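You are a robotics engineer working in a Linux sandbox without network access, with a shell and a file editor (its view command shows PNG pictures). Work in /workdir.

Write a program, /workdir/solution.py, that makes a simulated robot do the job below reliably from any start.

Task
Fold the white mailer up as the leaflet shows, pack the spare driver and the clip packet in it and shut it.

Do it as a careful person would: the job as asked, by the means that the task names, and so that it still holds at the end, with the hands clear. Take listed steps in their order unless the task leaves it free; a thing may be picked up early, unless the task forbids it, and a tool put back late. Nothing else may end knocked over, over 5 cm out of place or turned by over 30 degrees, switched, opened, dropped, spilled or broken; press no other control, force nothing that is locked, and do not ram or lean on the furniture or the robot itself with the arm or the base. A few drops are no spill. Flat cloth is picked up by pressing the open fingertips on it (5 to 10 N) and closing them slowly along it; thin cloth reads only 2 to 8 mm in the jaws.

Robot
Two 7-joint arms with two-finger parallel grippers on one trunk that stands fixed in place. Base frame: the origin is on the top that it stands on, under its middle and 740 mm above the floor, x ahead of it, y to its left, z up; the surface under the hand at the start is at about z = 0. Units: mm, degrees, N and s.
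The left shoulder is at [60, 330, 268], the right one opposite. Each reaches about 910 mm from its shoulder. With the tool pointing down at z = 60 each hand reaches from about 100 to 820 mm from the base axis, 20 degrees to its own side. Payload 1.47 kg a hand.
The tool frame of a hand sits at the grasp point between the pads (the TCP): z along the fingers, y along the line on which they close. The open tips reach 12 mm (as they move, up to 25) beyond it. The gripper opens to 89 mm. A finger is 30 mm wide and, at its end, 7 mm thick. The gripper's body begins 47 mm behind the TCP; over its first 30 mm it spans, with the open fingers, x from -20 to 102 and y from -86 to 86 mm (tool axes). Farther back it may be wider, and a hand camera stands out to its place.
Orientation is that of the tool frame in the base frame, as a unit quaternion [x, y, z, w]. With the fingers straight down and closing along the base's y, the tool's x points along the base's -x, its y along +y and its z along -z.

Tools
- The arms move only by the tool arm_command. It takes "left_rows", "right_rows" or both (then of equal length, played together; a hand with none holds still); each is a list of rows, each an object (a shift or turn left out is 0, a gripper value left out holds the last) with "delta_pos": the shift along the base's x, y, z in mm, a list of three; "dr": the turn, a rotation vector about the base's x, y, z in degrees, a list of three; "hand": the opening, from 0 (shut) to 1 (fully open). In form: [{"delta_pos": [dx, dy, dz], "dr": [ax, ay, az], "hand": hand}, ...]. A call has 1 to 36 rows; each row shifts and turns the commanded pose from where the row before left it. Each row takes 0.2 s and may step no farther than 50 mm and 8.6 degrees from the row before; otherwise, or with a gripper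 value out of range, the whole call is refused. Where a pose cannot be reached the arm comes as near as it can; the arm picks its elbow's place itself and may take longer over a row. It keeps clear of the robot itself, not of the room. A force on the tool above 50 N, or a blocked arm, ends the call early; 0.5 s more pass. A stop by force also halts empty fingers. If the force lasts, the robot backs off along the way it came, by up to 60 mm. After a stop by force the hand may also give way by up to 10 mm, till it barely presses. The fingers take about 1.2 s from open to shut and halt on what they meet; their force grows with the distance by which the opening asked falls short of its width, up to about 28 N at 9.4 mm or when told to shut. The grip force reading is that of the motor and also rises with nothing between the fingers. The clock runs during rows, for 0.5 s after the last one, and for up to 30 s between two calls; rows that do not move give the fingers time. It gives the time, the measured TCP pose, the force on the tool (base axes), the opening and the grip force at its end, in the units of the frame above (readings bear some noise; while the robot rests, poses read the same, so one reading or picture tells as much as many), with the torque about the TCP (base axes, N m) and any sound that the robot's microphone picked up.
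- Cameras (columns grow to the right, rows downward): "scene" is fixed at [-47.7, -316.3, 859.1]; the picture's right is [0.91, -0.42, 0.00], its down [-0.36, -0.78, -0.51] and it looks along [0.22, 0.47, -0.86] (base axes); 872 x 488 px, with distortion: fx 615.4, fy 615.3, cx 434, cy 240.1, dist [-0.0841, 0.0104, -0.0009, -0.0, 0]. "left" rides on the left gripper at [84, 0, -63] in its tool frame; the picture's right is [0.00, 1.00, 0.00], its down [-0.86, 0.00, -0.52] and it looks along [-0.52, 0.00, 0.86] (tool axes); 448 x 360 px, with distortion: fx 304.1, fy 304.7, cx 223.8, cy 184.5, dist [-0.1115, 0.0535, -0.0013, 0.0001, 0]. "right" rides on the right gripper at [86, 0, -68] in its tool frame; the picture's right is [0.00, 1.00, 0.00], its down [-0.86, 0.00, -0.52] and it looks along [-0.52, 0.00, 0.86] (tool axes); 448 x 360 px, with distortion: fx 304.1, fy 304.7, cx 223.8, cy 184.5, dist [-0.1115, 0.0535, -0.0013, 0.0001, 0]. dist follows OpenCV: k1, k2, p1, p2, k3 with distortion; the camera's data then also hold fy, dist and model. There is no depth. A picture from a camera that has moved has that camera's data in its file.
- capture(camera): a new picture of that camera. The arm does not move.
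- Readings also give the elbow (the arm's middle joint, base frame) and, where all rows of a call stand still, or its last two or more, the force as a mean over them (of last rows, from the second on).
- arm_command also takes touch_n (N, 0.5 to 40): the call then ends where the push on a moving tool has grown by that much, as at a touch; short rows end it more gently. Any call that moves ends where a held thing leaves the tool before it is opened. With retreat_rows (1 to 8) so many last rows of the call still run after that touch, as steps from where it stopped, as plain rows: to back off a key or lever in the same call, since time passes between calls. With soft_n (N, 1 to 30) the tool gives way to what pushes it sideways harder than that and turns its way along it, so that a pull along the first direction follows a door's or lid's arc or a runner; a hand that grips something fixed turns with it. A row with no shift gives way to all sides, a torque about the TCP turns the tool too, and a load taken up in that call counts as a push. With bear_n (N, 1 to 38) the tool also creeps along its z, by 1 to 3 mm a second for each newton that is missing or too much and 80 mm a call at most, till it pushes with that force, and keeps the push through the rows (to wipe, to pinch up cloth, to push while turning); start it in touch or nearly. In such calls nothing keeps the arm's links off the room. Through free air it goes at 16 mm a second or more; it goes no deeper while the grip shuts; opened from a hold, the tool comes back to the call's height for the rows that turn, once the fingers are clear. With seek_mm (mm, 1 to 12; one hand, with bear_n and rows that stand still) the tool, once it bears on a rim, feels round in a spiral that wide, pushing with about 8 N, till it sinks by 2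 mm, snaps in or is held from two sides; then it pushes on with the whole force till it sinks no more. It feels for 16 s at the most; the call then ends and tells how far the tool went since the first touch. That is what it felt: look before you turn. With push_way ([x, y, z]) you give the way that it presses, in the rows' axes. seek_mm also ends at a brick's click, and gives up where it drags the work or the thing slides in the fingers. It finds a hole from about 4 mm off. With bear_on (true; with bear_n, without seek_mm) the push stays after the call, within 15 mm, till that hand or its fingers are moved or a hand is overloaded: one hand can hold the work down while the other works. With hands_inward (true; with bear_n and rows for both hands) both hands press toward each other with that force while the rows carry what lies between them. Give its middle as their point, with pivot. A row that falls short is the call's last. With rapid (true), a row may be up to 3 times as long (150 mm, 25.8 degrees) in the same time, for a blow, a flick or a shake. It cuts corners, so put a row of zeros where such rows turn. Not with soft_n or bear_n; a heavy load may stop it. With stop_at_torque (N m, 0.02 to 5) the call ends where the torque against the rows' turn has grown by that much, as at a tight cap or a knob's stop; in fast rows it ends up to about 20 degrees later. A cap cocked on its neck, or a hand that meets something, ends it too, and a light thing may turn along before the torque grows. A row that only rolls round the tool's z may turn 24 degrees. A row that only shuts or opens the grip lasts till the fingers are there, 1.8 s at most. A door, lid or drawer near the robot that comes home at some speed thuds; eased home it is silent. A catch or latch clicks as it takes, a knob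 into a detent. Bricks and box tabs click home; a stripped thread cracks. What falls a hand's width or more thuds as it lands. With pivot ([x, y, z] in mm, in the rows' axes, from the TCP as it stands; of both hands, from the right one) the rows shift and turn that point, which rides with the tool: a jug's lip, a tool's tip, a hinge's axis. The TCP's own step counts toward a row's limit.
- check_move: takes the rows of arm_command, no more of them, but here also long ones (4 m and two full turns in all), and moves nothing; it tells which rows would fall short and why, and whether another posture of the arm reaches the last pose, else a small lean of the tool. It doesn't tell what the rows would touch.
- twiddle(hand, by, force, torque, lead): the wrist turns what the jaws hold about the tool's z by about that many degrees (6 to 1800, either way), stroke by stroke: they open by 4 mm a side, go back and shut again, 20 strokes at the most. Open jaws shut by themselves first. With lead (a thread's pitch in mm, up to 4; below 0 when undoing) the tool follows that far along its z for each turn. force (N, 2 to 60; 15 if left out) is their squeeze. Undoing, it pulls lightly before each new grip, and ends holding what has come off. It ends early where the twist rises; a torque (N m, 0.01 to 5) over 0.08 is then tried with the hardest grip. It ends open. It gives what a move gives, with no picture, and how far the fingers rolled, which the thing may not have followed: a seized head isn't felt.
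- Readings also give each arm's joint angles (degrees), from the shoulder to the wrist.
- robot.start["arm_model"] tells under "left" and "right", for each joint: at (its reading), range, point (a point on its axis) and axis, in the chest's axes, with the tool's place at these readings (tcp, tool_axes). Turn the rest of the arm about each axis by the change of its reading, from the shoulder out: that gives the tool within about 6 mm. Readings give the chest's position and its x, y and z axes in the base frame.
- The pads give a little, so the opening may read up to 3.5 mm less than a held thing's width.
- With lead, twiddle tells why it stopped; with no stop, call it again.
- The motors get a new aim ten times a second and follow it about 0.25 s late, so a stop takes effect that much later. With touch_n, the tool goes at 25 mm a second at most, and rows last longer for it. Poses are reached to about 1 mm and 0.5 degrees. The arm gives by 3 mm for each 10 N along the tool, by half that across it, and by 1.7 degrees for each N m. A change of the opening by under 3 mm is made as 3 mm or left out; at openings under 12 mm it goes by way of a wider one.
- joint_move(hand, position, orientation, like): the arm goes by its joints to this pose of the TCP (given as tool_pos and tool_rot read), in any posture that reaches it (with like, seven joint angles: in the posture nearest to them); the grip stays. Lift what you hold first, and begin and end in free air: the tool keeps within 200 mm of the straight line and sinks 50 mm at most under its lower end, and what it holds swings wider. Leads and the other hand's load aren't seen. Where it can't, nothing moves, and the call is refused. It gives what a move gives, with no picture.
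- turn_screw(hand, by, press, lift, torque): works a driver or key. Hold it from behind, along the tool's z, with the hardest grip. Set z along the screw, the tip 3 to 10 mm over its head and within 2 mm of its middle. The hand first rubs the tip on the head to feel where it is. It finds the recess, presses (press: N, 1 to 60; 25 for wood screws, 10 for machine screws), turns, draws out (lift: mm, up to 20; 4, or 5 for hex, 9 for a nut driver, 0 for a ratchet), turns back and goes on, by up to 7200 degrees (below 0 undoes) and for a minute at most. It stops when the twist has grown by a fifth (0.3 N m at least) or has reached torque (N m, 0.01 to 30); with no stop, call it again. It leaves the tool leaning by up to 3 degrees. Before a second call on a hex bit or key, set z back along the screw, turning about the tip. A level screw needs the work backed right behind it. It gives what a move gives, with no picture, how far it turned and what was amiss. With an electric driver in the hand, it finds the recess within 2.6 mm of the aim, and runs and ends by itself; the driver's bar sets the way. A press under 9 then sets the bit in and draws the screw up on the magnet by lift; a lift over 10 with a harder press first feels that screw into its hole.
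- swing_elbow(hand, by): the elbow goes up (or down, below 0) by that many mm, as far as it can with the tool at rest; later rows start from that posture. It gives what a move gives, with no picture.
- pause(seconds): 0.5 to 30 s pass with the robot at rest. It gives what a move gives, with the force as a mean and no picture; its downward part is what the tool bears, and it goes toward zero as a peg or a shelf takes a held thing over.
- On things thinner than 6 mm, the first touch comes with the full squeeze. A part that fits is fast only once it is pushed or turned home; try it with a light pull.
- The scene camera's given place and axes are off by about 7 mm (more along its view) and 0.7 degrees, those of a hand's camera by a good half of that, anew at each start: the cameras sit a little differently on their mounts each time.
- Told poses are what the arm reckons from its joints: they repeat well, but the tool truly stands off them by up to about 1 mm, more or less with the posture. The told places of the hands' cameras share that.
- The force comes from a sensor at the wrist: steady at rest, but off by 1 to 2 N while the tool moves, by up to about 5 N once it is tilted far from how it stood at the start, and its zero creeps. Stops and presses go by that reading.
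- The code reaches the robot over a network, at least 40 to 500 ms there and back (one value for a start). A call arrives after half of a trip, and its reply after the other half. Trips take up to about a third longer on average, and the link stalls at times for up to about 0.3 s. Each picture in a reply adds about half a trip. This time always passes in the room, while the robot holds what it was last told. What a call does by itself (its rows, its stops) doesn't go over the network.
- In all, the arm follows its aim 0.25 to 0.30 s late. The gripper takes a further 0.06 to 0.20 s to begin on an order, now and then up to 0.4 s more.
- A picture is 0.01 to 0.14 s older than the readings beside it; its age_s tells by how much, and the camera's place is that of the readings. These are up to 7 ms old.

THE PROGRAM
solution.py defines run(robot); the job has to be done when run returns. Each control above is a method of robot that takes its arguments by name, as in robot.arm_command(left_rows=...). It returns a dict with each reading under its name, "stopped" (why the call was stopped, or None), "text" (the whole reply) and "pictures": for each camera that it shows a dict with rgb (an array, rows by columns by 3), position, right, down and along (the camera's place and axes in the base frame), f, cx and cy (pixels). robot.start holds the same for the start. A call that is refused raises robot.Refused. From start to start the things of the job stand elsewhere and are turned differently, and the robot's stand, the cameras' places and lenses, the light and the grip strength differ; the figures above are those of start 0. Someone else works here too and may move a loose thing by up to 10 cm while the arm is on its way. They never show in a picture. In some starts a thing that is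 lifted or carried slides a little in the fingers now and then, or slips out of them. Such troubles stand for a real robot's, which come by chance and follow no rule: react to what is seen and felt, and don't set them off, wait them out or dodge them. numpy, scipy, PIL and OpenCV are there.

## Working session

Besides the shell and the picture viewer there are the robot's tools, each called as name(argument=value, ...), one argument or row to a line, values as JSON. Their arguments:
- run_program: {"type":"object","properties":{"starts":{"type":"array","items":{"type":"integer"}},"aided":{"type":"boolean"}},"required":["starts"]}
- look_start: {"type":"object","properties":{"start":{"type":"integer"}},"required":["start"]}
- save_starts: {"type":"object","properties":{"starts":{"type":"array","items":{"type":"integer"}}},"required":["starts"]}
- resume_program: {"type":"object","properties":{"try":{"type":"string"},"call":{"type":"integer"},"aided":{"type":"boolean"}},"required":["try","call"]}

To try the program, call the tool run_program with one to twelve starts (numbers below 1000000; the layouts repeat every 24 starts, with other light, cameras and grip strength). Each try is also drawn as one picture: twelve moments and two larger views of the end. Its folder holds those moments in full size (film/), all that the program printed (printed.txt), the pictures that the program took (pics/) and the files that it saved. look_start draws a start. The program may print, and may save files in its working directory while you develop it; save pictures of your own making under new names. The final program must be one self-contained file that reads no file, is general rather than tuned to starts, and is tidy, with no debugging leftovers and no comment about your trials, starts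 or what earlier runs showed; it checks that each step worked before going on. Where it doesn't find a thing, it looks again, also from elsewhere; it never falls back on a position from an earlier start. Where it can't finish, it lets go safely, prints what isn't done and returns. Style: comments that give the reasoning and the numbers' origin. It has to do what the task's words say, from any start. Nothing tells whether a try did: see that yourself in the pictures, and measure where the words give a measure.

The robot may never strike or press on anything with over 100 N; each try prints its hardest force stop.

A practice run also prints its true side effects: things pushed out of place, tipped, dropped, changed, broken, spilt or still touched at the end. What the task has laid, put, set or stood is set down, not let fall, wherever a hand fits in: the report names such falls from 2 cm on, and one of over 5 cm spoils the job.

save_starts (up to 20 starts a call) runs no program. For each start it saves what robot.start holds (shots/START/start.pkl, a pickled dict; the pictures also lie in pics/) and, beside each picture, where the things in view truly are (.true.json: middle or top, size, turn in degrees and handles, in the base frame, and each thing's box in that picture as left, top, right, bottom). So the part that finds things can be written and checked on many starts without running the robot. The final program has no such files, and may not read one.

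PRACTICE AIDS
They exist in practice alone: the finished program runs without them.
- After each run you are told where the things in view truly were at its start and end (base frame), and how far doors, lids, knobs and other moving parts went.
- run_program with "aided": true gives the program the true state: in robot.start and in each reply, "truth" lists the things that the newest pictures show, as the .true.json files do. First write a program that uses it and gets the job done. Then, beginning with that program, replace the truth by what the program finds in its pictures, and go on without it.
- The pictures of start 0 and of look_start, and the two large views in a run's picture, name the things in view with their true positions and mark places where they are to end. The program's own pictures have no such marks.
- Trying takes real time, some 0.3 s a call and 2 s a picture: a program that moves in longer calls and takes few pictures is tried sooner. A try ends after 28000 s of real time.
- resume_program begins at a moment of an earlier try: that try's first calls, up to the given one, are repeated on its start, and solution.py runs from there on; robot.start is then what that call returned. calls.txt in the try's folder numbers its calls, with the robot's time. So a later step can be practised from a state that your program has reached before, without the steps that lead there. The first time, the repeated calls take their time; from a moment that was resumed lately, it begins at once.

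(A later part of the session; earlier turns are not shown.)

```bash
cd /workdir && ls && mkdir -p old/v6 && cp core.py vision.py scene.py ways.py plan.py hands.py job.py dbg.py old/v6/ && cat mk.sh && wc core.py vision.py scene.py ways.py plan.py hands.py job.py dbg.py
```

```text
all.sh
cam.py
core.py
dbg.py
ear.py
ed.py
ev.py
gaps.py
hands.py
hh.py
job.py
lat.py
lay.py
lf.py
lg.py
lk.py
mem.py
mk.sh
mont.py
mv.py
near.py
old
ops.py
p.py
pics
pl.py
plan.py
q.py
ref.py
rl.py
runs
s17.py
scene.py
shots
sim.py
sl.py
solution.py
start0
survey.pkl
sw.py
t.py
t_ik.py
t_shape.py
v.py
ve.py
vision.py
w.py
ways.py
why.py
x.py
x1.py
x_show.py
#!/bin/bash
# mk.sh final | mk.sh 'python line' ...
cat core.py vision.py scene.py ways.py plan.py hands.py job.py > solution.py
[ "$1" = final ] && exit
cat dbg.py >> solution.py; for l in "$@"; do echo "$l" >> solution.py; done
   396   2144  17115 core.py
   356   2405  20029 vision.py
   199   1203  10412 scene.py
   234   1846  11290 ways.py
   184   1208   9849 plan.py
   337   1677  15840 hands.py
   436   2225  21582 job.py
   117    679   6565 dbg.py
  2259  13387 112682 total
```

```bash
cd /workdir && cat core.py vision.py
```

```text
import contextlib
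import itertools
import re
from collections import namedtuple

import cv2
import numpy as np
from scipy import ndimage
from scipy.optimize import least_squares
from scipy.spatial import ConvexHull
from scipy.spatial.distance import cdist
from scipy.spatial.transform import Rotation

HANDS = ('left', 'right')
OTHER = {'left': 'right', 'right': 'left'}
UP = np.array([0.0, 0.0, 1.0])
OPEN = 89.0             # widest opening of a gripper
ROW_TIME = 0.2
LEVER = 300.0           # mm that weigh as much as one radian when a posture is solved


class Trouble(Exception):
    """A step did not give the result that the next one needs."""


class Stopped(Trouble):
    """The robot ended a motion early."""


class Barred(Trouble):
    """A motion was not begun, for want of room."""


# ------------------------------------------------------------------ geometry

def vec(*v):
    return np.array(v, float)


def cos(deg):
    return np.cos(np.radians(deg))


def sin(deg):
    return np.sin(np.radians(deg))


def wrap(deg):
    return (deg + 180) % 360 - 180


def azimuth(v):
    return np.degrees(np.arctan2(v[1], v[0]))


def heading(deg):
    return vec(cos(deg), sin(deg), 0)


def turn(rotvec):
    """Rotation matrix of a rotation vector in degrees."""
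    return cv2.Rodrigues(np.radians(np.asarray(rotvec, float)))[0]


def turn_between(a, b):
    """Rotation vector, in degrees, that takes attitude a to attitude b."""
    return Rotation.from_matrix(b @ a.T).as_rotvec(degrees=True)


def attitude(camera, toward=0, lean=0):
    """Fingers down, the camera on the side of azimuth `camera`, the wrist leaning to azimuth `toward`."""
    return turn(heading(toward + 90) * lean) @ turn(UP * camera) @ np.diag([1.0, -1.0, -1.0])


def fingertip(width, side=0):
    """Tool coordinates of a pad's lower edge (side +-1) or of the point between both (side 0).

    The fingers swing on 55 mm links, so they reach 25 mm past the TCP when nearly shut and 12 mm when open.
    """
    return vec(0, side * width / 2, np.sqrt(55 ** 2 - (width / 2 - 9) ** 2) - 29.9)


class Way(namedtuple('Way', 'point rot width side', defaults=(0, 0))):
    """A waypoint: place of the fingertip named by `side`, attitude and opening of a hand."""

    @property
    def tcp(self):
        return self.point - self.rot @ fingertip(self.width, self.side)

    def by(self, side):
        """The same pose, told by another fingertip."""
        return Way(self.tcp + self.rot @ fingertip(self.width, side), self.rot, self.width, side)

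    def opened(self, width):
        """The same pose with another opening, which moves the fingertips."""
        return Way(self.tcp + self.rot @ fingertip(width), self.rot, width)

    def shifted(self, step):
        return self._replace(point=self.point + step)

    def resembles(self, other):
        return np.linalg.norm(self.point - other.point) < 15 and np.abs(self.rot - other.rot).max() < 0.15

    def at_height(self, z):
        return self.shifted(UP * (z - self.point[2]))


class Frame(namedtuple('Frame', 'x y yaw mirror', defaults=(1,))):
    """A frame on the table. With mirror -1 its x runs the other way, so one motion serves both sides."""

    def at(self, x, y, z=0.0):
        return vec(self.x, self.y, z) + heading(self.yaw) * x * self.mirror + heading(self.yaw + 90) * y

    def place(self, points):
        return (points * vec(self.mirror, 1, 1)) @ turn(UP * self.yaw).T + vec(self.x, self.y, 0)

    def local(self, points):
        return (points - vec(self.x, self.y, 0)) @ turn(UP * self.yaw) * vec(self.mirror, 1, 1)

    def bearing(self, deg):
        return self.yaw + (deg if self.mirror > 0 else 180 - deg)

    def moved(self, old, new):
        """This frame, fixed to a thing that has gone from one frame to another."""
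        return Frame(*new.place(old.local(self.at(0, 0)))[:2], self.yaw + new.yaw - old.yaw, self.mirror)

    def shifted(self, x, y):
        return Frame(*self.at(x, y)[:2], self.yaw, self.mirror)

    def side(self, mirror):
        return self._replace(mirror=mirror)

    def way(self, x, y, z, camera, toward=0, lean=0, width=0, pad=None):
        """Waypoint in this frame; `pad` is the azimuth of the finger whose pad is to be at the point."""
        rot = attitude(self.bearing(camera), self.bearing(toward), lean)
        side = 0 if pad is None else np.sign(rot[:, 1] @ heading(self.bearing(pad)))
        return Way(self.at(x, y, z), rot, width, side)


# ------------------------------------------------------------------ the arms

# Which of an arm's balls make up its fixed column, its shoulder, and the parts from the forearm on.
COLUMN, SHOULDER, FOREARM = slice(6), slice(11), slice(20, None)
MOVING = slice(6, None)


class Arm:
    """Kinematics of one arm, to choose postures and to tell beforehand whether a pose has room."""

    def __init__(self, model, chest):
        self.zero = np.array(model['at'])
        self.limits = np.array(model['range'])
        self.points = np.array(model['point']) + chest
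        self.axes = np.array(model['axis'])
        self.tcp = np.array(model['tcp']) + chest
        self.rot = Rotation.from_matrix(np.array(model['tool_axes']).T).as_matrix()
        self.shoulder = self.points[1]

    def forward(self, joints):
        """Points and axes of the joints, place and attitude of the tool."""
        rot, shift, points, axes = np.eye(3), np.zeros(3), [], []
        for point, axis, angle in zip(self.points, self.axes, joints - self.zero):
            points.append(rot @ point + shift)
            axes.append(rot @ axis)
            rot = rot @ turn(axis * angle)
            shift = points[-1] - rot @ point
        return np.array(points), np.array(axes), rot @ self.tcp + shift, rot @ self.rot

    def way(self, joints, width):
        _, _, tcp, rot = self.forward(joints)
        return Way(tcp + rot @ fingertip(width), rot, width)

    def solve(self, way, joints):
        """The joint angles nearest to `joints` that reach a waypoint, or None."""
        for _ in range(25):
            points, axes, tcp, rot = self.forward(joints)
            miss = np.r_[(way.tcp - tcp) / LEVER, np.radians(turn_between(rot, way.rot))]
            if np.abs(miss).max() < 2e-3:
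                return joints
            slope = np.c_[np.cross(axes, tcp - points) / LEVER, axes]
            step = np.degrees(slope @ np.linalg.solve(slope.T @ slope + 1e-4 * np.eye(6), miss))
            joints = np.clip(joints + step * min(1, 25 / np.abs(step).max()), *self.limits.T)
        return None

    def ease(self, joints):
        """1 for a posture well clear of joint limits and singularities, falling to 0 at them."""
        points, axes, tcp, _ = self.forward(joints)
        weakest = np.linalg.svd(np.c_[np.cross(axes, tcp - points) / LEVER, axes])[1][-1]
        return min(1, weakest / 0.22, ((joints[:, None] - self.limits) * (1, -1)).min() / 14)

    def postures(self, ways):
        """Yields ease and joint angles along waypoints: with the elbow up, then swung farther and farther aside."""
        out = azimuth(ways[0].tcp - ways[0].rot[:, 2] * 250 - self.shoulder)
        roll = np.clip(wrap(out - azimuth(ways[0].rot[:, 0])), -160, 160)
        sense = np.sign(self.axes[0][2]) ** np.arange(1, 8)     # the arms count their roll joints oppositely
        for aside in (0, 30, -30, 60, -60):
            joints, path = sense * vec(out + aside, -20 - 0.4 * abs(aside), -aside, 130, 0, 70, roll), []
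            for way in ways:
                joints = self.solve(way, joints)
                if joints is None:
                    break
                path.append(joints)
            else:
                yield min(map(self.ease, path)) * (1 - abs(aside) / 600), path

    def balls(self, joints, width):
        """The arm and its hand as balls (x, y, z, radius), sized from pictures: the links are cranked sideways."""
        points, axes, tcp, rot = self.forward(joints)
        shoulder, elbow, wrist = points[1::2]
        first, second, third = -np.sign(shoulder[1]) * axes[1::2]
        upper = axes[2] * np.sign(axes[2] @ (elbow - shoulder))
        fore = axes[4] * np.sign(axes[4] @ (wrist - elbow))
        head = tcp - rot[:, 2] * 247
        corners = ((shoulder, 5), (shoulder + first * 100, 2), (shoulder + first * 100 + upper * 110, 2),
                   (shoulder + upper * 115, 2), (shoulder + upper * 230, 2), (elbow, 1), (elbow - second * 72, 1),
                   (wrist - fore * 250, 3), (wrist - fore * 150, 2), (wrist - fore * 100 - third * 72, 1),
                   (wrist - third * 78, 2), (wrist + third * 18, 2), (head, 2), (tcp - rot[:, 2] * 125, 3))
        chain = [shoulder * vec(1, 1, 0)]
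        for corner, count in corners:
            chain += list(chain[-1] + (corner - chain[-1]) * np.arange(1, count + 1)[:, None] / count)
        radii = np.r_[65, [48] * 4, 70, np.linspace(47, 42, len(chain) - 6)]
        return np.vstack([np.c_[chain, radii], hand_balls(Way(tcp + rot @ fingertip(width), rot, width))])


def hand_balls(way):
    """Fingers, knuckles, body and camera of a gripper as balls, sized from its drawing and its pictures."""
    half = way.width / 2
    rows = [(x, s * y, back, r) for s in (-1, 1) for x, y, back, r in (
        (-9, half + 3, 7, 7), (9, half + 3, 7, 7), (0, half + 4, 28, 16), (0, half + 18, 52, 16),
        (0, 38 + 0.85 * half, 68, 13), (0, 28, 92, 25), (0, 25, 122, 32))]
    rows += [(52, 0, 142, 16), (90, 0, 108, 26), (-40, 0, 124, 21), (-40, 0, 144, 21)]
    rows = np.array(rows)
    return np.c_[way.by(0).point + (rows[:, :3] * vec(1, 1, -1)) @ way.rot.T, rows[:, 3]]


# The camera mast between the arms, with its foot and the bracket over it.
MAST = np.array([(0, 0, 20, 52), (0, 0, 60, 45), (35, 0, 110, 33), (-25, 0, 110, 35), (-85, 0, 110, 40),
                 *[(0, 0, z, 30) for z in range(140, 750, 20)]], float)


def gap(a, b):
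    """Least distance between two sets of balls."""
    return (cdist(a[:, :3], b[:, :3]) - a[:, 3:] - b[:, 3]).min()


class Body:
    """Moves the hands along waypoints and keeps the latest readings."""

    def __init__(self, robot):
        self.robot = robot
        self.reading = robot.start
        self.clicks = 0
        chest = np.array(robot.start['chest position'])
        self.arm = {h: Arm(robot.start['arm_model'][h], chest) for h in HANDS}
        self.aim = {h: self.measured(h) for h in HANDS}     # where the hands are meant to be
        self.told = dict(self.aim)                          # where the robot counts its rows from

    def measured(self, hand):
        rot = Rotation.from_quat(self.reading[hand + '_tool_rot']).as_matrix()
        width = self.width(hand)
        return Way(self.reading[hand + '_tool_pos'] + rot @ fingertip(width), rot, width)

    def width(self, hand):
        return float(np.clip(self.reading[hand + '_grip_width'], 0, OPEN))

    def force(self, hand):
        return np.array(self.reading[hand + '_contact_force'])

    def joints(self, hand):
        return np.array(self.reading[hand + '_joint angles'])

    def balls(self, hand):
        return self.arm[hand].balls(self.joints(hand), self.width(hand))

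    def call(self, control, **arguments):
        try:
            self.reading = control(**arguments)
        except self.robot.Refused as refusal:
            raise Barred(str(refusal)) from refusal
        self.clicks += 'click' in self.reading['text']

    def halt(self):
        """After any stop the robot counts on from the measured poses of both hands."""
        self.aim = {h: self.measured(h).opened(self.aim[h].width) for h in HANDS}
        self.told = dict(self.aim)
        raise Stopped(self.reading['stopped'] or 'a pose is out of reach')

    def move(self, paths, speed=150, spin=40, **options):
        """Play the waypoints of one or both hands together, at `speed` mm/s and `spin` degrees/s at most."""
        poses = {h: [self.aim[h]] for h in HANDS}
        for i in range(max(map(len, paths.values()))):
            legs, count = {}, 1
            for h in HANDS:
                end = paths[h][min(i, len(paths[h]) - 1)] if h in paths else self.aim[h]
                begin = poses[h][-1].by(end.side)
                legs[h] = begin, end, turn_between(begin.rot, end.rot)
                seconds = max(np.linalg.norm(end.point - begin.point) / speed,
                              np.linalg.norm(legs[h][2]) / spin, abs(end.width - begin.width) / 40)
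                count = max(count, int(np.ceil(seconds / ROW_TIME - 1e-6)))
            for h, (begin, end, twist) in legs.items():
                poses[h] += [Way(begin.point + (end.point - begin.point) * t, turn(twist * t) @ begin.rot,
                                 begin.width + (end.width - begin.width) * t, end.side)
                             for t in np.arange(1, count + 1) / count]
        self.play({h: p[1:] for h, p in poses.items()}, options)

    def play(self, poses, options):
        done, total, restarts = 0, len(poses['left']), 0
        while done < total:
            rows = {h: self.rows(self.told[h], poses[h][done:done + 36]) for h in HANDS}
            busy = [h for h in HANDS if any(rows[h])] or HANDS[:1]
            still = {'delta_pos': [0, 0, 0]}
            self.call(self.robot.arm_command, **options,
                      **{h + '_rows': [row or still for row in rows[h]] for h in busy})
            text = self.reading['text']
            stop = re.search(r'stopped in row (\d+)', text)
            done += int(stop.group(1)) if stop else len(rows['left'])
            self.aim = {h: poses[h][done - 1] for h in HANDS}
            self.told = dict(self.aim)
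            if not self.reading['stopped'] and 'out of reach' not in text:
                continue
            restarts += 1
            if 'left the tool' not in text or restarts > 5:
                self.halt()
            # That is also reported when a flap merely slides off a finger, so go on; the steps check their results.
            self.told = {h: self.measured(h) for h in HANDS}
            done -= 1

    @staticmethod
    def rows(last, poses):
        rows = []
        for pose in poses:
            step, twist, row = pose.tcp - last.tcp, turn_between(last.rot, pose.rot), {}
            if max(np.abs(step).max(), np.abs(twist).max()) > 1e-6:
                row.update(delta_pos=step.tolist(), dr=twist.tolist())
            if abs(pose.width - last.width) > 1e-6:
                row['hand'] = float(np.clip(pose.width / OPEN, 0, 1))
            rows.append(row)
            last = pose
        return rows

    def go(self, hand, *ways, **options):
        self.move({hand: ways}, **options)

    def grip(self, hand, width):
        """Open or shut the fingers where the hand stands; gives the opening that they came to."""
        self.call(self.robot.arm_command, **{hand + '_rows': [{'hand': width / OPEN}]})
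        if self.reading['stopped']:
            self.told = {h: self.measured(h) for h in HANDS}
        for book in (self.aim, self.told):
< truncated lines 350-496 >
...     return (azimuth((along @ heading(self.frame.yaw + part.out), along[2])),
                rot @ part.hinge + shift - self.frame.at(*part.hinge[:2], CARD / 2))

    def edges(self, frame, angles):
        """Places of the marks, their outward directions and the normals of their panels."""
        rots, shifts = self.poses(frame, angles)
        rots = rots[self.marks.panel]
        return (np.einsum('nij,nj->ni', rots, self.marks.point) + shifts[self.marks.panel],
                np.einsum('nij,nj->ni', rots, self.marks.out), rots[:, :, 2])

    def hits(self, eye, points, angles):
        """For each panel, how many mm beyond each point the ray from the eye meets it; inf if it doesn't."""
        rays = points - eye
        lengths = np.linalg.norm(rays, axis=1)
        beyond = []
        for index, (rot, shift) in enumerate(zip(*self.poses(self.frame, angles))):
            origin, along = (eye - shift) @ rot, rays @ rot
            share = -origin[2] / (along[:, 2] + 1e-9)
            met = self.within(index, origin + along * share[:, None], CARD / 2)
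            beyond.append(np.where(met & (share > 0), (share - 1) * lengths, np.inf))
        return np.array(beyond)

    def visible(self, view, angles):
        """The marks where a white face ends in this view: against the table, or at the dark flutes of a cut edge.

        Gives which they are, on which face of the card they lie, their pixels and the pixel steps outward.
        """
        points, out, normals = self.edges(self.frame, angles)
        sight = view.eye - points
        sight /= np.linalg.norm(sight, axis=1)[:, None]
        facing = (sight * normals).sum(axis=1)
        lift = np.sign(facing)[:, None] * CARD / 2
        points = points + lift * normals
        own = self.marks.panel, np.arange(len(points))
        before, behind = self.hits(view.eye, points, angles), self.hits(view.eye, points + 5 * out, angles)
        before[own] = behind[own] = np.inf
        flutes = self.marks.cut & ((sight * out).sum(axis=1) > 0.4)
        pixels = view.project(points)
        on_table = np.isinf(behind).all(axis=0) & (view.sample(view.backdrop, pixels) < 0.5)
        seen = (np.abs(facing) > 0.17) & (before.min(axis=0) > 0) & view.shows(points) & (flutes | on_table)
        across = (view.project(points + np.cross(out, normals)) - pixels)[:, ::-1] * (1, -1)
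        across *= (np.sign((across * (view.project(points + out) - pixels)).sum(axis=1))
                   / np.linalg.norm(across, axis=1))[:, None]
        return np.flatnonzero(seen), lift[seen], pixels[seen], across[seen]

    def cover(self, view):
        """The pixels that the thing takes up in a view, with a small margin."""
        mask = np.zeros(view.light.shape, np.uint8)
        points = self.edges(self.frame, self.angles)[0]
        ahead = (points - view.eye) @ view.axes[:, 2] > 20
        for index in np.unique(self.marks.panel[ahead]):
            pixels = view.project(points[ahead & (self.marks.panel == index)])
            cv2.fillConvexPoly(mask, cv2.convexHull(pixels.astype(np.int32)), 1)
        return cv2.dilate(mask, np.ones((9, 9))) > 0

    def search(self, views, xs, ys, yaws):
        """Put the thing at that point of a grid where most of its cut edges have white within and dark without."""
        step = xs[1] - xs[0]
        points, out, _ = self.edges(Frame(0, 0, 0), self.angles)
        pairs = np.array([points - out * step * 0.8, points + out * step * 0.8])[:, self.marks.cut]
        pairs = pairs[:, ::pairs.shape[1] // 60]
        shifts = np.array(list(itertools.product(xs, ys, [0])), np.float32)
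        scores = np.zeros((len(yaws), len(shifts)))
        for score, yaw in zip(scores, yaws):
            turned = (pairs @ turn(UP * yaw).T).astype(np.float32)
            for view in views:
                within, without = view.sample(view.light, view.project(turned[:, None] + shifts[:, None]))
                score += np.nansum(np.clip(within - without, -0.6, 0.6), axis=1)
        yaw, shift = np.unravel_index(scores.argmax(), scores.shape)
        self.frame = Frame(*map(float, shifts[shift, :2]), float(yaws[yaw]))

    def search_crease(self, views, crease):
        """If the edges that turn with a crease are not found at its angle, but clearly at another, take that."""
        def share(angle):
            found = []
            for view in views:
                which, _, pixels, across = self.visible(view, {**self.angles, crease: angle})
                found += list(view.find_edges(pixels, across, 2.5)[1][turning[which]])
            return sum(found) / (len(found) + 5)

        flat, upright = [self.edges(self.frame, {**self.angles, crease: angle})[0] for angle in (0, 90)]
        turning = np.linalg.norm(upright - flat, axis=1) > 10
        best = max(range(0, 101, 4), key=share)
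        if share(best) > share(self.angles[crease]) + 0.4:
            self.angles = {**self.angles, crease: best}

    def fit(self, views, creases=(), cameras=()):
        """Fit place and turn, and the given creases and cameras, to the edges; gives the share of edges found."""
        def unpack(numbers):
            for camera, error in zip(cameras, numbers[3 + len(creases):].reshape(-1, 8)):
                camera.error = error
            return Frame(*numbers[:3]), {**self.angles, **dict(zip(creases, numbers[3:]))}

        def misses(numbers):
            points, _, normals = self.edges(*unpack(numbers))
            return np.concatenate([((view.project(points[which] + lift * normals[which]) - found) * across).sum(axis=1)
                                   for view, which, lift, found, across in matches])

        # What is known beforehand weighs like this many mm or degrees for one pixel.
        doubt = np.r_[20, 20, 10, [5] * len(creases), [1, 1, 1, 8, 8, 8, 2, 2] * len(cameras)]
        first = numbers = np.r_[self.frame[:3], [self.angles[c] for c in creases], np.ravel([c.error for c in cameras])]
        for reach in (12, 7, 4, 3):
            matches, sought = [], 0
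            for view in views:
                which, lift, pixels, across = self.visible(view, self.angles)
                found, clear = view.find_edges(pixels, across, reach)
                matches.append((view, which[clear], lift[clear], found[clear], across[clear]))
                sought += len(which)
            numbers = least_squares(lambda n: np.r_[misses(n), (n - first) / doubt], numbers, loss='cauchy',
                                    f_scale=reach / 5, max_nfev=15, bounds=(first - 3 * doubt, first + 3 * doubt)).x
            self.frame, self.angles = unpack(numbers)
        self.matches = matches  # DEV
        self.res = misses(numbers)  # DEV
        return (np.abs(misses(numbers)) < 1.5).sum() / max(sought, 40)


class Item:
    """A small white or green carton that is to be packed."""

    def __init__(self, name, size, white):
        self.name, self.size, self.white = name, vec(*size), white
        self.tints = (0.10, 0.35) if white else (0.33, np.inf)      # see View
        self.frame = None       # x along its length
        self.doubted = False    # whether it may have moved since it was seen

    @staticmethod
    def corners(frame, size):
        return frame.place(np.array(list(itertools.product((-0.5, 0.5), (-0.5, 0.5), (0, 1)))) * size)

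    def balls(self):
        radius = self.size[1] / 2
        along = np.linspace(-1, 1, 3) * (self.size[0] / 2 - radius * 0.6)
        return np.array([(*self.frame.at(x, 0, self.size[2] / 2), radius) for x in along])

    def lies_in(self, view):
        """Whether a view shows its tint all over the place where its top should be."""
        top = np.array(list(itertools.product(np.linspace(-0.42, 0.42, 8), np.linspace(-0.36, 0.36, 5), [1])))
        return view.bare(self.frame.place(top * self.size)) <= 0.1

    def place_in(self, view, box):
        """How far along the open box it lies, or None if it isn't in there.

        Three sides of its top at least must stand out, brighter or greener by 0.38; shadows on the floor reach 0.27.
        """
        shifts = np.array(list(itertools.product(range(-60, 61, 3), range(-33, 34, 3), [CARD])))
        out = np.repeat([heading(a) for a in range(0, 360, 90)], 5, axis=0)
        rim = out / 2 + np.cross(UP, out) * np.tile(np.linspace(-0.36, 0.36, 5), 4)[:, None] + UP
        most, best = 0.38, None
        for size, yaw in itertools.product((self.size, self.size[[0, 2, 1]]), range(0, 180, 6)):
            pairs = Frame(0, 0, yaw).place(rim * size + np.array([-3 * out, 3 * out]))[:, None] + shifts[:, None]
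            within, without = view.sample(view.light if self.white else view.tint, view.project(box.place(pairs)))
            sides = np.median(np.nan_to_num(within - without).reshape(-1, 4, 5), axis=2)
            scores = np.sort(sides)[:, 1] * (np.abs(pairs[0, ..., :2]) < (WING_X + CARD, HALF_WIDTH)).all(axis=(1, 2))
            if scores.max() > most:
                most, best = scores.max(), shifts[scores.argmax(), 0]
        return best

    def sightings(self, view, covered):
        """Misfit in mm, frame and size (flat or on its side) for each patch of its tint outside the `covered` pixels.

        A patch is compared with the carton's outline by how far each reaches in 24 directions.
        """
        mask = (view.tint > self.tints[0]) & ~covered
        mask = cv2.morphologyEx(mask.astype(np.uint8), cv2.MORPH_OPEN, np.ones((3, 3)))
        directions = np.array([heading(a)[:2] for a in range(0, 360, 15)]).T
        for outline in cv2.findContours(mask, cv2.RETR_EXTERNAL, cv2.CHAIN_APPROX_SIMPLE)[0]:
            middle = view.ground(cv2.minAreaRect(outline)[0], self.size[2] / 2)
            scale = np.linalg.norm(middle - view.eye) / view.picture['f']
            if not 0.4 < cv2.contourArea(cv2.convexHull(outline)) * scale ** 2 / self.size[:2].prod() < 4:
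                continue
            if np.median(view.tint[cv2.drawContours(np.zeros_like(mask), [outline], 0, 1, -1) > 0]) > self.tints[1]:
                continue
            reach = (outline[:, 0] @ directions).max(axis=0) + 1.2      # blur and shadow take that many pixels
            for (size, doubt), yaw in itertools.product(((self.size, 0), (self.size[[0, 2, 1]], 0.4)), (0, 60, 120)):
                fit = least_squares(
                    lambda n: (view.project(self.corners(Frame(*n), size)) @ directions).max(axis=0) - reach,
                    (*middle[:2], yaw), max_nfev=12)
                yield np.sqrt(np.mean(fit.fun ** 2)) * scale + doubt, Frame(*fit.x), size


# ------------------------------------------------------------------ seeing

class Camera:
    """What is learnt about a hand's camera: how it truly sits, and the tint that it gives the table."""

    def __init__(self):
        self.error = np.zeros(8)        # a turn and a shift in its own axes; its arm's error along the table
        self.table_tint = 0.0


class View:
    """A picture from a hand's camera, without the parts that the robot hides."""

    def __init__(self, picture, camera, robot_balls):
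        self.picture, self.camera, self.robot_balls = picture, camera, robot_balls
        self.rgb = np.asarray(picture['rgb'], np.float32)
        self.told_axes = np.array([picture['right'], picture['down'], picture['along']]).T
        hidden = np.zeros(self.rgb.shape[:2], np.uint8)
        depths = (robot_balls[:, :3] - self.eye) @ self.told_axes[:, 2]
        for pixel, depth, radius in zip(self.project(robot_balls[:, :3]), depths, robot_balls[:, 3]):
            if depth > 1.5 * radius:
                cv2.circle(hidden, pixel.astype(int).tolist(), int(picture['f'] * (radius + 3) / depth), 1, -1)
        # White card and brown table differ most in blue; the logarithm takes out the strength of the light.
        self.light = np.where(hidden, np.nan, np.log(self.rgb[..., 2] + 10)).astype(np.float32)
        # Green over red stays the same in shadow: 0 on the table, 0.09 on the floor, 0.17 on white, 0.7 on green.
        red, green, _ = cv2.split(cv2.GaussianBlur(self.rgb, (0, 0), 0.8) + 4)
        self.tint = np.log(green / red) - camera.table_tint
        self.backdrop = np.zeros_like(self.tint)        # 1 where white card would not stand out

    @property
    def eye(self):
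        return self.picture['position'] + self.told_axes @ self.camera.error[3:6] + vec(*self.camera.error[6:], 0)

    @property
    def axes(self):
        return self.told_axes @ turn(self.camera.error[:3])

    def project(self, points):
        lens = self.picture
        axes = self.axes.astype(points.dtype)
        local = ((points - self.eye.astype(points.dtype)).reshape(-1, 3) @ axes).reshape(points.shape)
        depth = np.maximum(local[..., 2], 1)
        x, y = local[..., 0] / depth, local[..., 1] / depth
        k1, k2, p1, p2, k3 = map(float, lens.get('dist', [0] * 5))
        r2 = np.minimum(x * x + y * y, 1.5)     # the lens formula holds only within the picture
        gain = 1 + r2 * (k1 + r2 * (k2 + r2 * k3)) + 2 * (p1 * y + p2 * x) * (r2 < 1.5)
        return np.stack([lens['cx'] + lens['f'] * (x * gain + p2 * r2),
                         lens['cy'] + lens.get('fy', lens['f']) * (y * gain + p1 * r2)], axis=-1)

    def ground(self, pixel, height):
        """The point at that height which a pixel shows."""
        lens = self.picture
        bent = np.array([[[(pixel[0] - lens['cx']) / lens['f'], (pixel[1] - lens['cy']) / lens['f']]]])
        ray = self.axes @ np.r_[cv2.undistortPoints(bent, np.eye(3), vec(*lens.get('dist', [0] * 5))).ravel(), 1]
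        return self.eye + ray * (height - self.eye[2]) / min(ray[2], -0.05)

    @staticmethod
    def sample(image, pixels):
        """Values of an image at pixels; nan outside."""
        return ndimage.map_coordinates(image, (pixels[..., 1], pixels[..., 0]), order=1, cval=np.nan)

    def shows(self, points):
        return ~np.isnan(self.sample(self.light, self.project(points)))

    def bare(self, points):
        """The share of some points at which the table is seen."""
        return np.mean(self.shows(points) & (self.sample(self.tint, self.project(points)) < 0.07))

    def find_edges(self, pixels, across, reach):
        """Within `reach` pixels along `across`, where the picture darkens most, and whether it does so clearly."""
        steps = np.arange(-reach - 1, reach + 1.1, 0.5)
        blue = np.exp(self.sample(self.light, pixels[:, None] + across[:, None] * steps[:, None]))
        fall, steps = np.nan_to_num(blue[:, :-4] - blue[:, 4:]), steps[2:-2]
        best = np.arange(len(pixels)), (fall * (1 - 0.5 * (steps / reach) ** 2)).argmax(axis=1)
        weight = np.maximum(fall - 0.5 * fall[best][:, None], 1e-9) * (np.abs(steps - steps[best[1], None]) <= 2)
        offset = weight @ steps / weight.sum(axis=1) - 0.3      # blur makes what is white that much larger
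        return pixels + across * offset[:, None], fall[best] > 0.14 * blue[best]
```

```bash
cd /workdir && sed -n 345,400p core.py; sed -n 1,102p vision.py
```

```text
        """Open or shut the fingers where the hand stands; gives the opening that they came to."""
        self.call(self.robot.arm_command, **{hand + '_rows': [{'hand': width / OPEN}]})
        if self.reading['stopped']:
            self.told = {h: self.measured(h) for h in HANDS}
        for book in (self.aim, self.told):
            book[hand] = book[hand].opened(width)
        return self.width(hand)

    def wait(self, seconds):
        self.call(self.robot.pause, seconds=seconds)

    def touches(self, hand, ways, newtons):
        """Go slowly along waypoints until something is met; tells whether that happened."""
        try:
            self.go(hand, *ways, speed=15, touch_n=newtons)
        except Stopped:
            return True
        return False

    def push(self, hand, direction, newtons, limit, free):
        """Advance until the hand pushes that hard, `limit` mm at most; `free` is its force reading in free air.

        Arm and fingers give by about 1 mm for every 2 to 3 N, so steps of a third of the lack don't overshoot.
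        """
        gone = 0
        while True:
            lack = newtons - (free - self.force(hand)) @ direction
            if lack < 0.15 * newtons or gone >= limit:
                return lack < 0.15 * newtons
            step = np.clip(lack / 2.8, 1, 7)
            self.go(hand, self.aim[hand].shifted(direction * step), speed=35)
            gone += step

    def press(self, hand, load, free, rounds=3):
        """In touch with something, bring the force that the hand exerts near the vector `load`.

        The arm yields slantwise to a push, so that a plain step in one direction builds up force across it too.
        """
        for _ in range(rounds):
            lack = load - (free - self.force(hand))
            if np.linalg.norm(lack) < 2:
                break
            self.go(hand, self.aim[hand].shifted(np.clip(lack / 3, -4, 4)))
        return free - self.force(hand)

    def swing(self, hand, way, joints):
        """Go by the joints, in free air, which also undoes the drift of the elbow."""
        self.call(self.robot.joint_move, hand=hand, position=way.tcp.tolist(), like=joints.tolist(),
                  orientation=Rotation.from_matrix(way.rot).as_quat().tolist())
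        self.aim[hand] = self.told[hand] = way.opened(self.aim[hand].width)
        if self.reading['stopped']:
            self.halt()


# ------------------------------------------------------------------ the things

# Sizes of the mailer, measured in calibrated pictures. Its frame has the origin in the middle of the
# floor, x along the front wall and y toward the lid. Every crease is shut at 90 degrees.
CARD = 3.0
HALF_LENGTH, HALF_WIDTH = 83.3, 49.0
WALL, LID, TUCK = 63.0, 94.7, 55.0
EAR_X, WING_X = 80.0, 72.0
SIDE_FOLD, SIDE_END = 146.6, 216.0

Panel = namedtuple('Panel', 'parent hinge out outline')     # `out`: azimuth in which it leaves its crease
Marks = namedtuple('Marks', 'panel point out cut')          # points along the edges of all panels


def panel(parent, hinge, out, *corners):
    outline = np.array(corners, float)
    if cv2.contourArea(outline.astype(np.float32), oriented=True) < 0:
        outline = outline[::-1]
    return Panel(parent, vec(*hinge, 0), out, outline)


def symmetric(*corners):
    return [*corners, *[(-x, y) for x, y in corners[::-1]]]


def mailer_panels():
    top, end = HALF_WIDTH + WALL, HALF_WIDTH + WALL + LID
    panels = {
        'floor': panel(None, (0, 0), 0, *symmetric((HALF_LENGTH, -HALF_WIDTH), (HALF_LENGTH, HALF_WIDTH))),
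        'front': panel('floor', (0, -HALF_WIDTH), -90, *symmetric((EAR_X, -top), (EAR_X, -HALF_WIDTH))),
        'back': panel('floor', (0, HALF_WIDTH), 90, *symmetric((EAR_X, HALF_WIDTH), (EAR_X, top))),
        'lid': panel('back', (0, top), 90, *symmetric((WING_X, top), (WING_X, end))),
        'tuck': panel('lid', (0, end), 90, *symmetric((67.5, end), (67.5, 242), (62, 256), (48, end + TUCK)))}
    ear = (EAR_X, 52), (124, 52), (124, 93.5), (100, 109), (EAR_X, 109)
    for s in (1, -1):
        for name, parent, corners in (
                ('front ear', 'front', [(x, -y) for x, y in ear]),
                ('back ear', 'back', ear),
                ('wing', 'lid', ((WING_X, 113), (92, 120), (110, 133), (125.5, 154), (125.5, 180), (WING_X, 199))),
                ('outer', 'floor', ((HALF_LENGTH, -50.5), (SIDE_FOLD, -50.5), (SIDE_FOLD, 50.5), (HALF_LENGTH, 50.5))),
                ('rim', ('outer', s), ((SIDE_FOLD, -46), (153.2, -46), (153.2, 46), (SIDE_FOLD, 46))),
                ('inner', ('rim', s), ((153.2, -46), (213.3, -43), (213.3, 43), (153.2, 46)))):
            panels[name, s] = panel(parent, (s * corners[0][0], 0), 90 - s * 90, *np.array(corners) * (s, 1))
    return panels


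def side_creases(side):
    return ('outer', side), ('rim', side), ('inner', side)


class Card:
    """A thing of flat convex panels joined by creases: the mailer, or the leaflet as one leaning panel."""

    def __init__(self, panels, **angles):
        self.panels = panels
        self.frame = None
        self.angles = {name: angles.get(name, 0.0) for name in panels}
        self.locked = set()     # creases that can no longer move
        self.sides = []         # outward normals and offsets of each panel's edges
        rows = []
        for index, part in enumerate(panels.values()):
            steps = np.roll(part.outline, -1, axis=0) - part.outline
            lengths = np.linalg.norm(steps, axis=1)
            normals = steps[:, ::-1] * (1, -1) / lengths[:, None]
            self.sides.append((normals, (normals * part.outline).sum(axis=1)))
            for corner, step, count, normal in zip(part.outline, steps, (lengths // 6).astype(int), normals):
                rows += [(index, *(corner + step * (i + 0.5) / count), 0, *normal, 0) for i in range(count)]
        rows = np.array(rows)
        beyond = rows[:, 1:3] + 4 * rows[:, 4:6]
        joined = np.any([self.within(i, beyond) for i in range(len(panels))], axis=0)
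        self.marks = Marks(rows[:, 0].astype(int), rows[:, 1:4], rows[:, 4:], ~joined)

    def within(self, index, flat, margin=0.0):
        normals, offsets = self.sides[index]
        return (flat[:, :2] @ normals.T <= offsets + margin).all(axis=1)

    def loose(self):
        """The creases whose panels neither lie on the table nor are locked."""
        def raised(name):
            return name is not None and (self.angles[name] > 3 or raised(self.panels[name].parent))

        return [name for name in self.panels if raised(name) and name not in self.locked]

    def poses(self, frame, angles):
        """Attitudes and shifts that take the middle plane of each panel from the flat blank to the base frame."""
        poses = {None: (turn(UP * frame.yaw), vec(frame.x, frame.y, CARD / 2))}
        for name, part in self.panels.items():
            rot, shift = poses[part.parent]
            folded = rot @ turn(heading(part.out - 90) * angles[name])
            poses[name] = folded, shift + (rot - folded) @ part.hinge
        return [np.array(column) for column in zip(*map(poses.get, self.panels))]

    def stance(self, name):
        """The slope of a panel, and how far its crease has gone from where it lies in the flat blank."""
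        part, index = self.panels[name], list(self.panels).index(name)
        rot, shift = [column[index] for column in self.poses(self.frame, self.angles)]
        along = rot @ heading(part.out)
        return (azimuth((along @ heading(self.frame.yaw + part.out), along[2])),
                rot @ part.hinge + shift - self.frame.at(*part.hinge[:2], CARD / 2))
```

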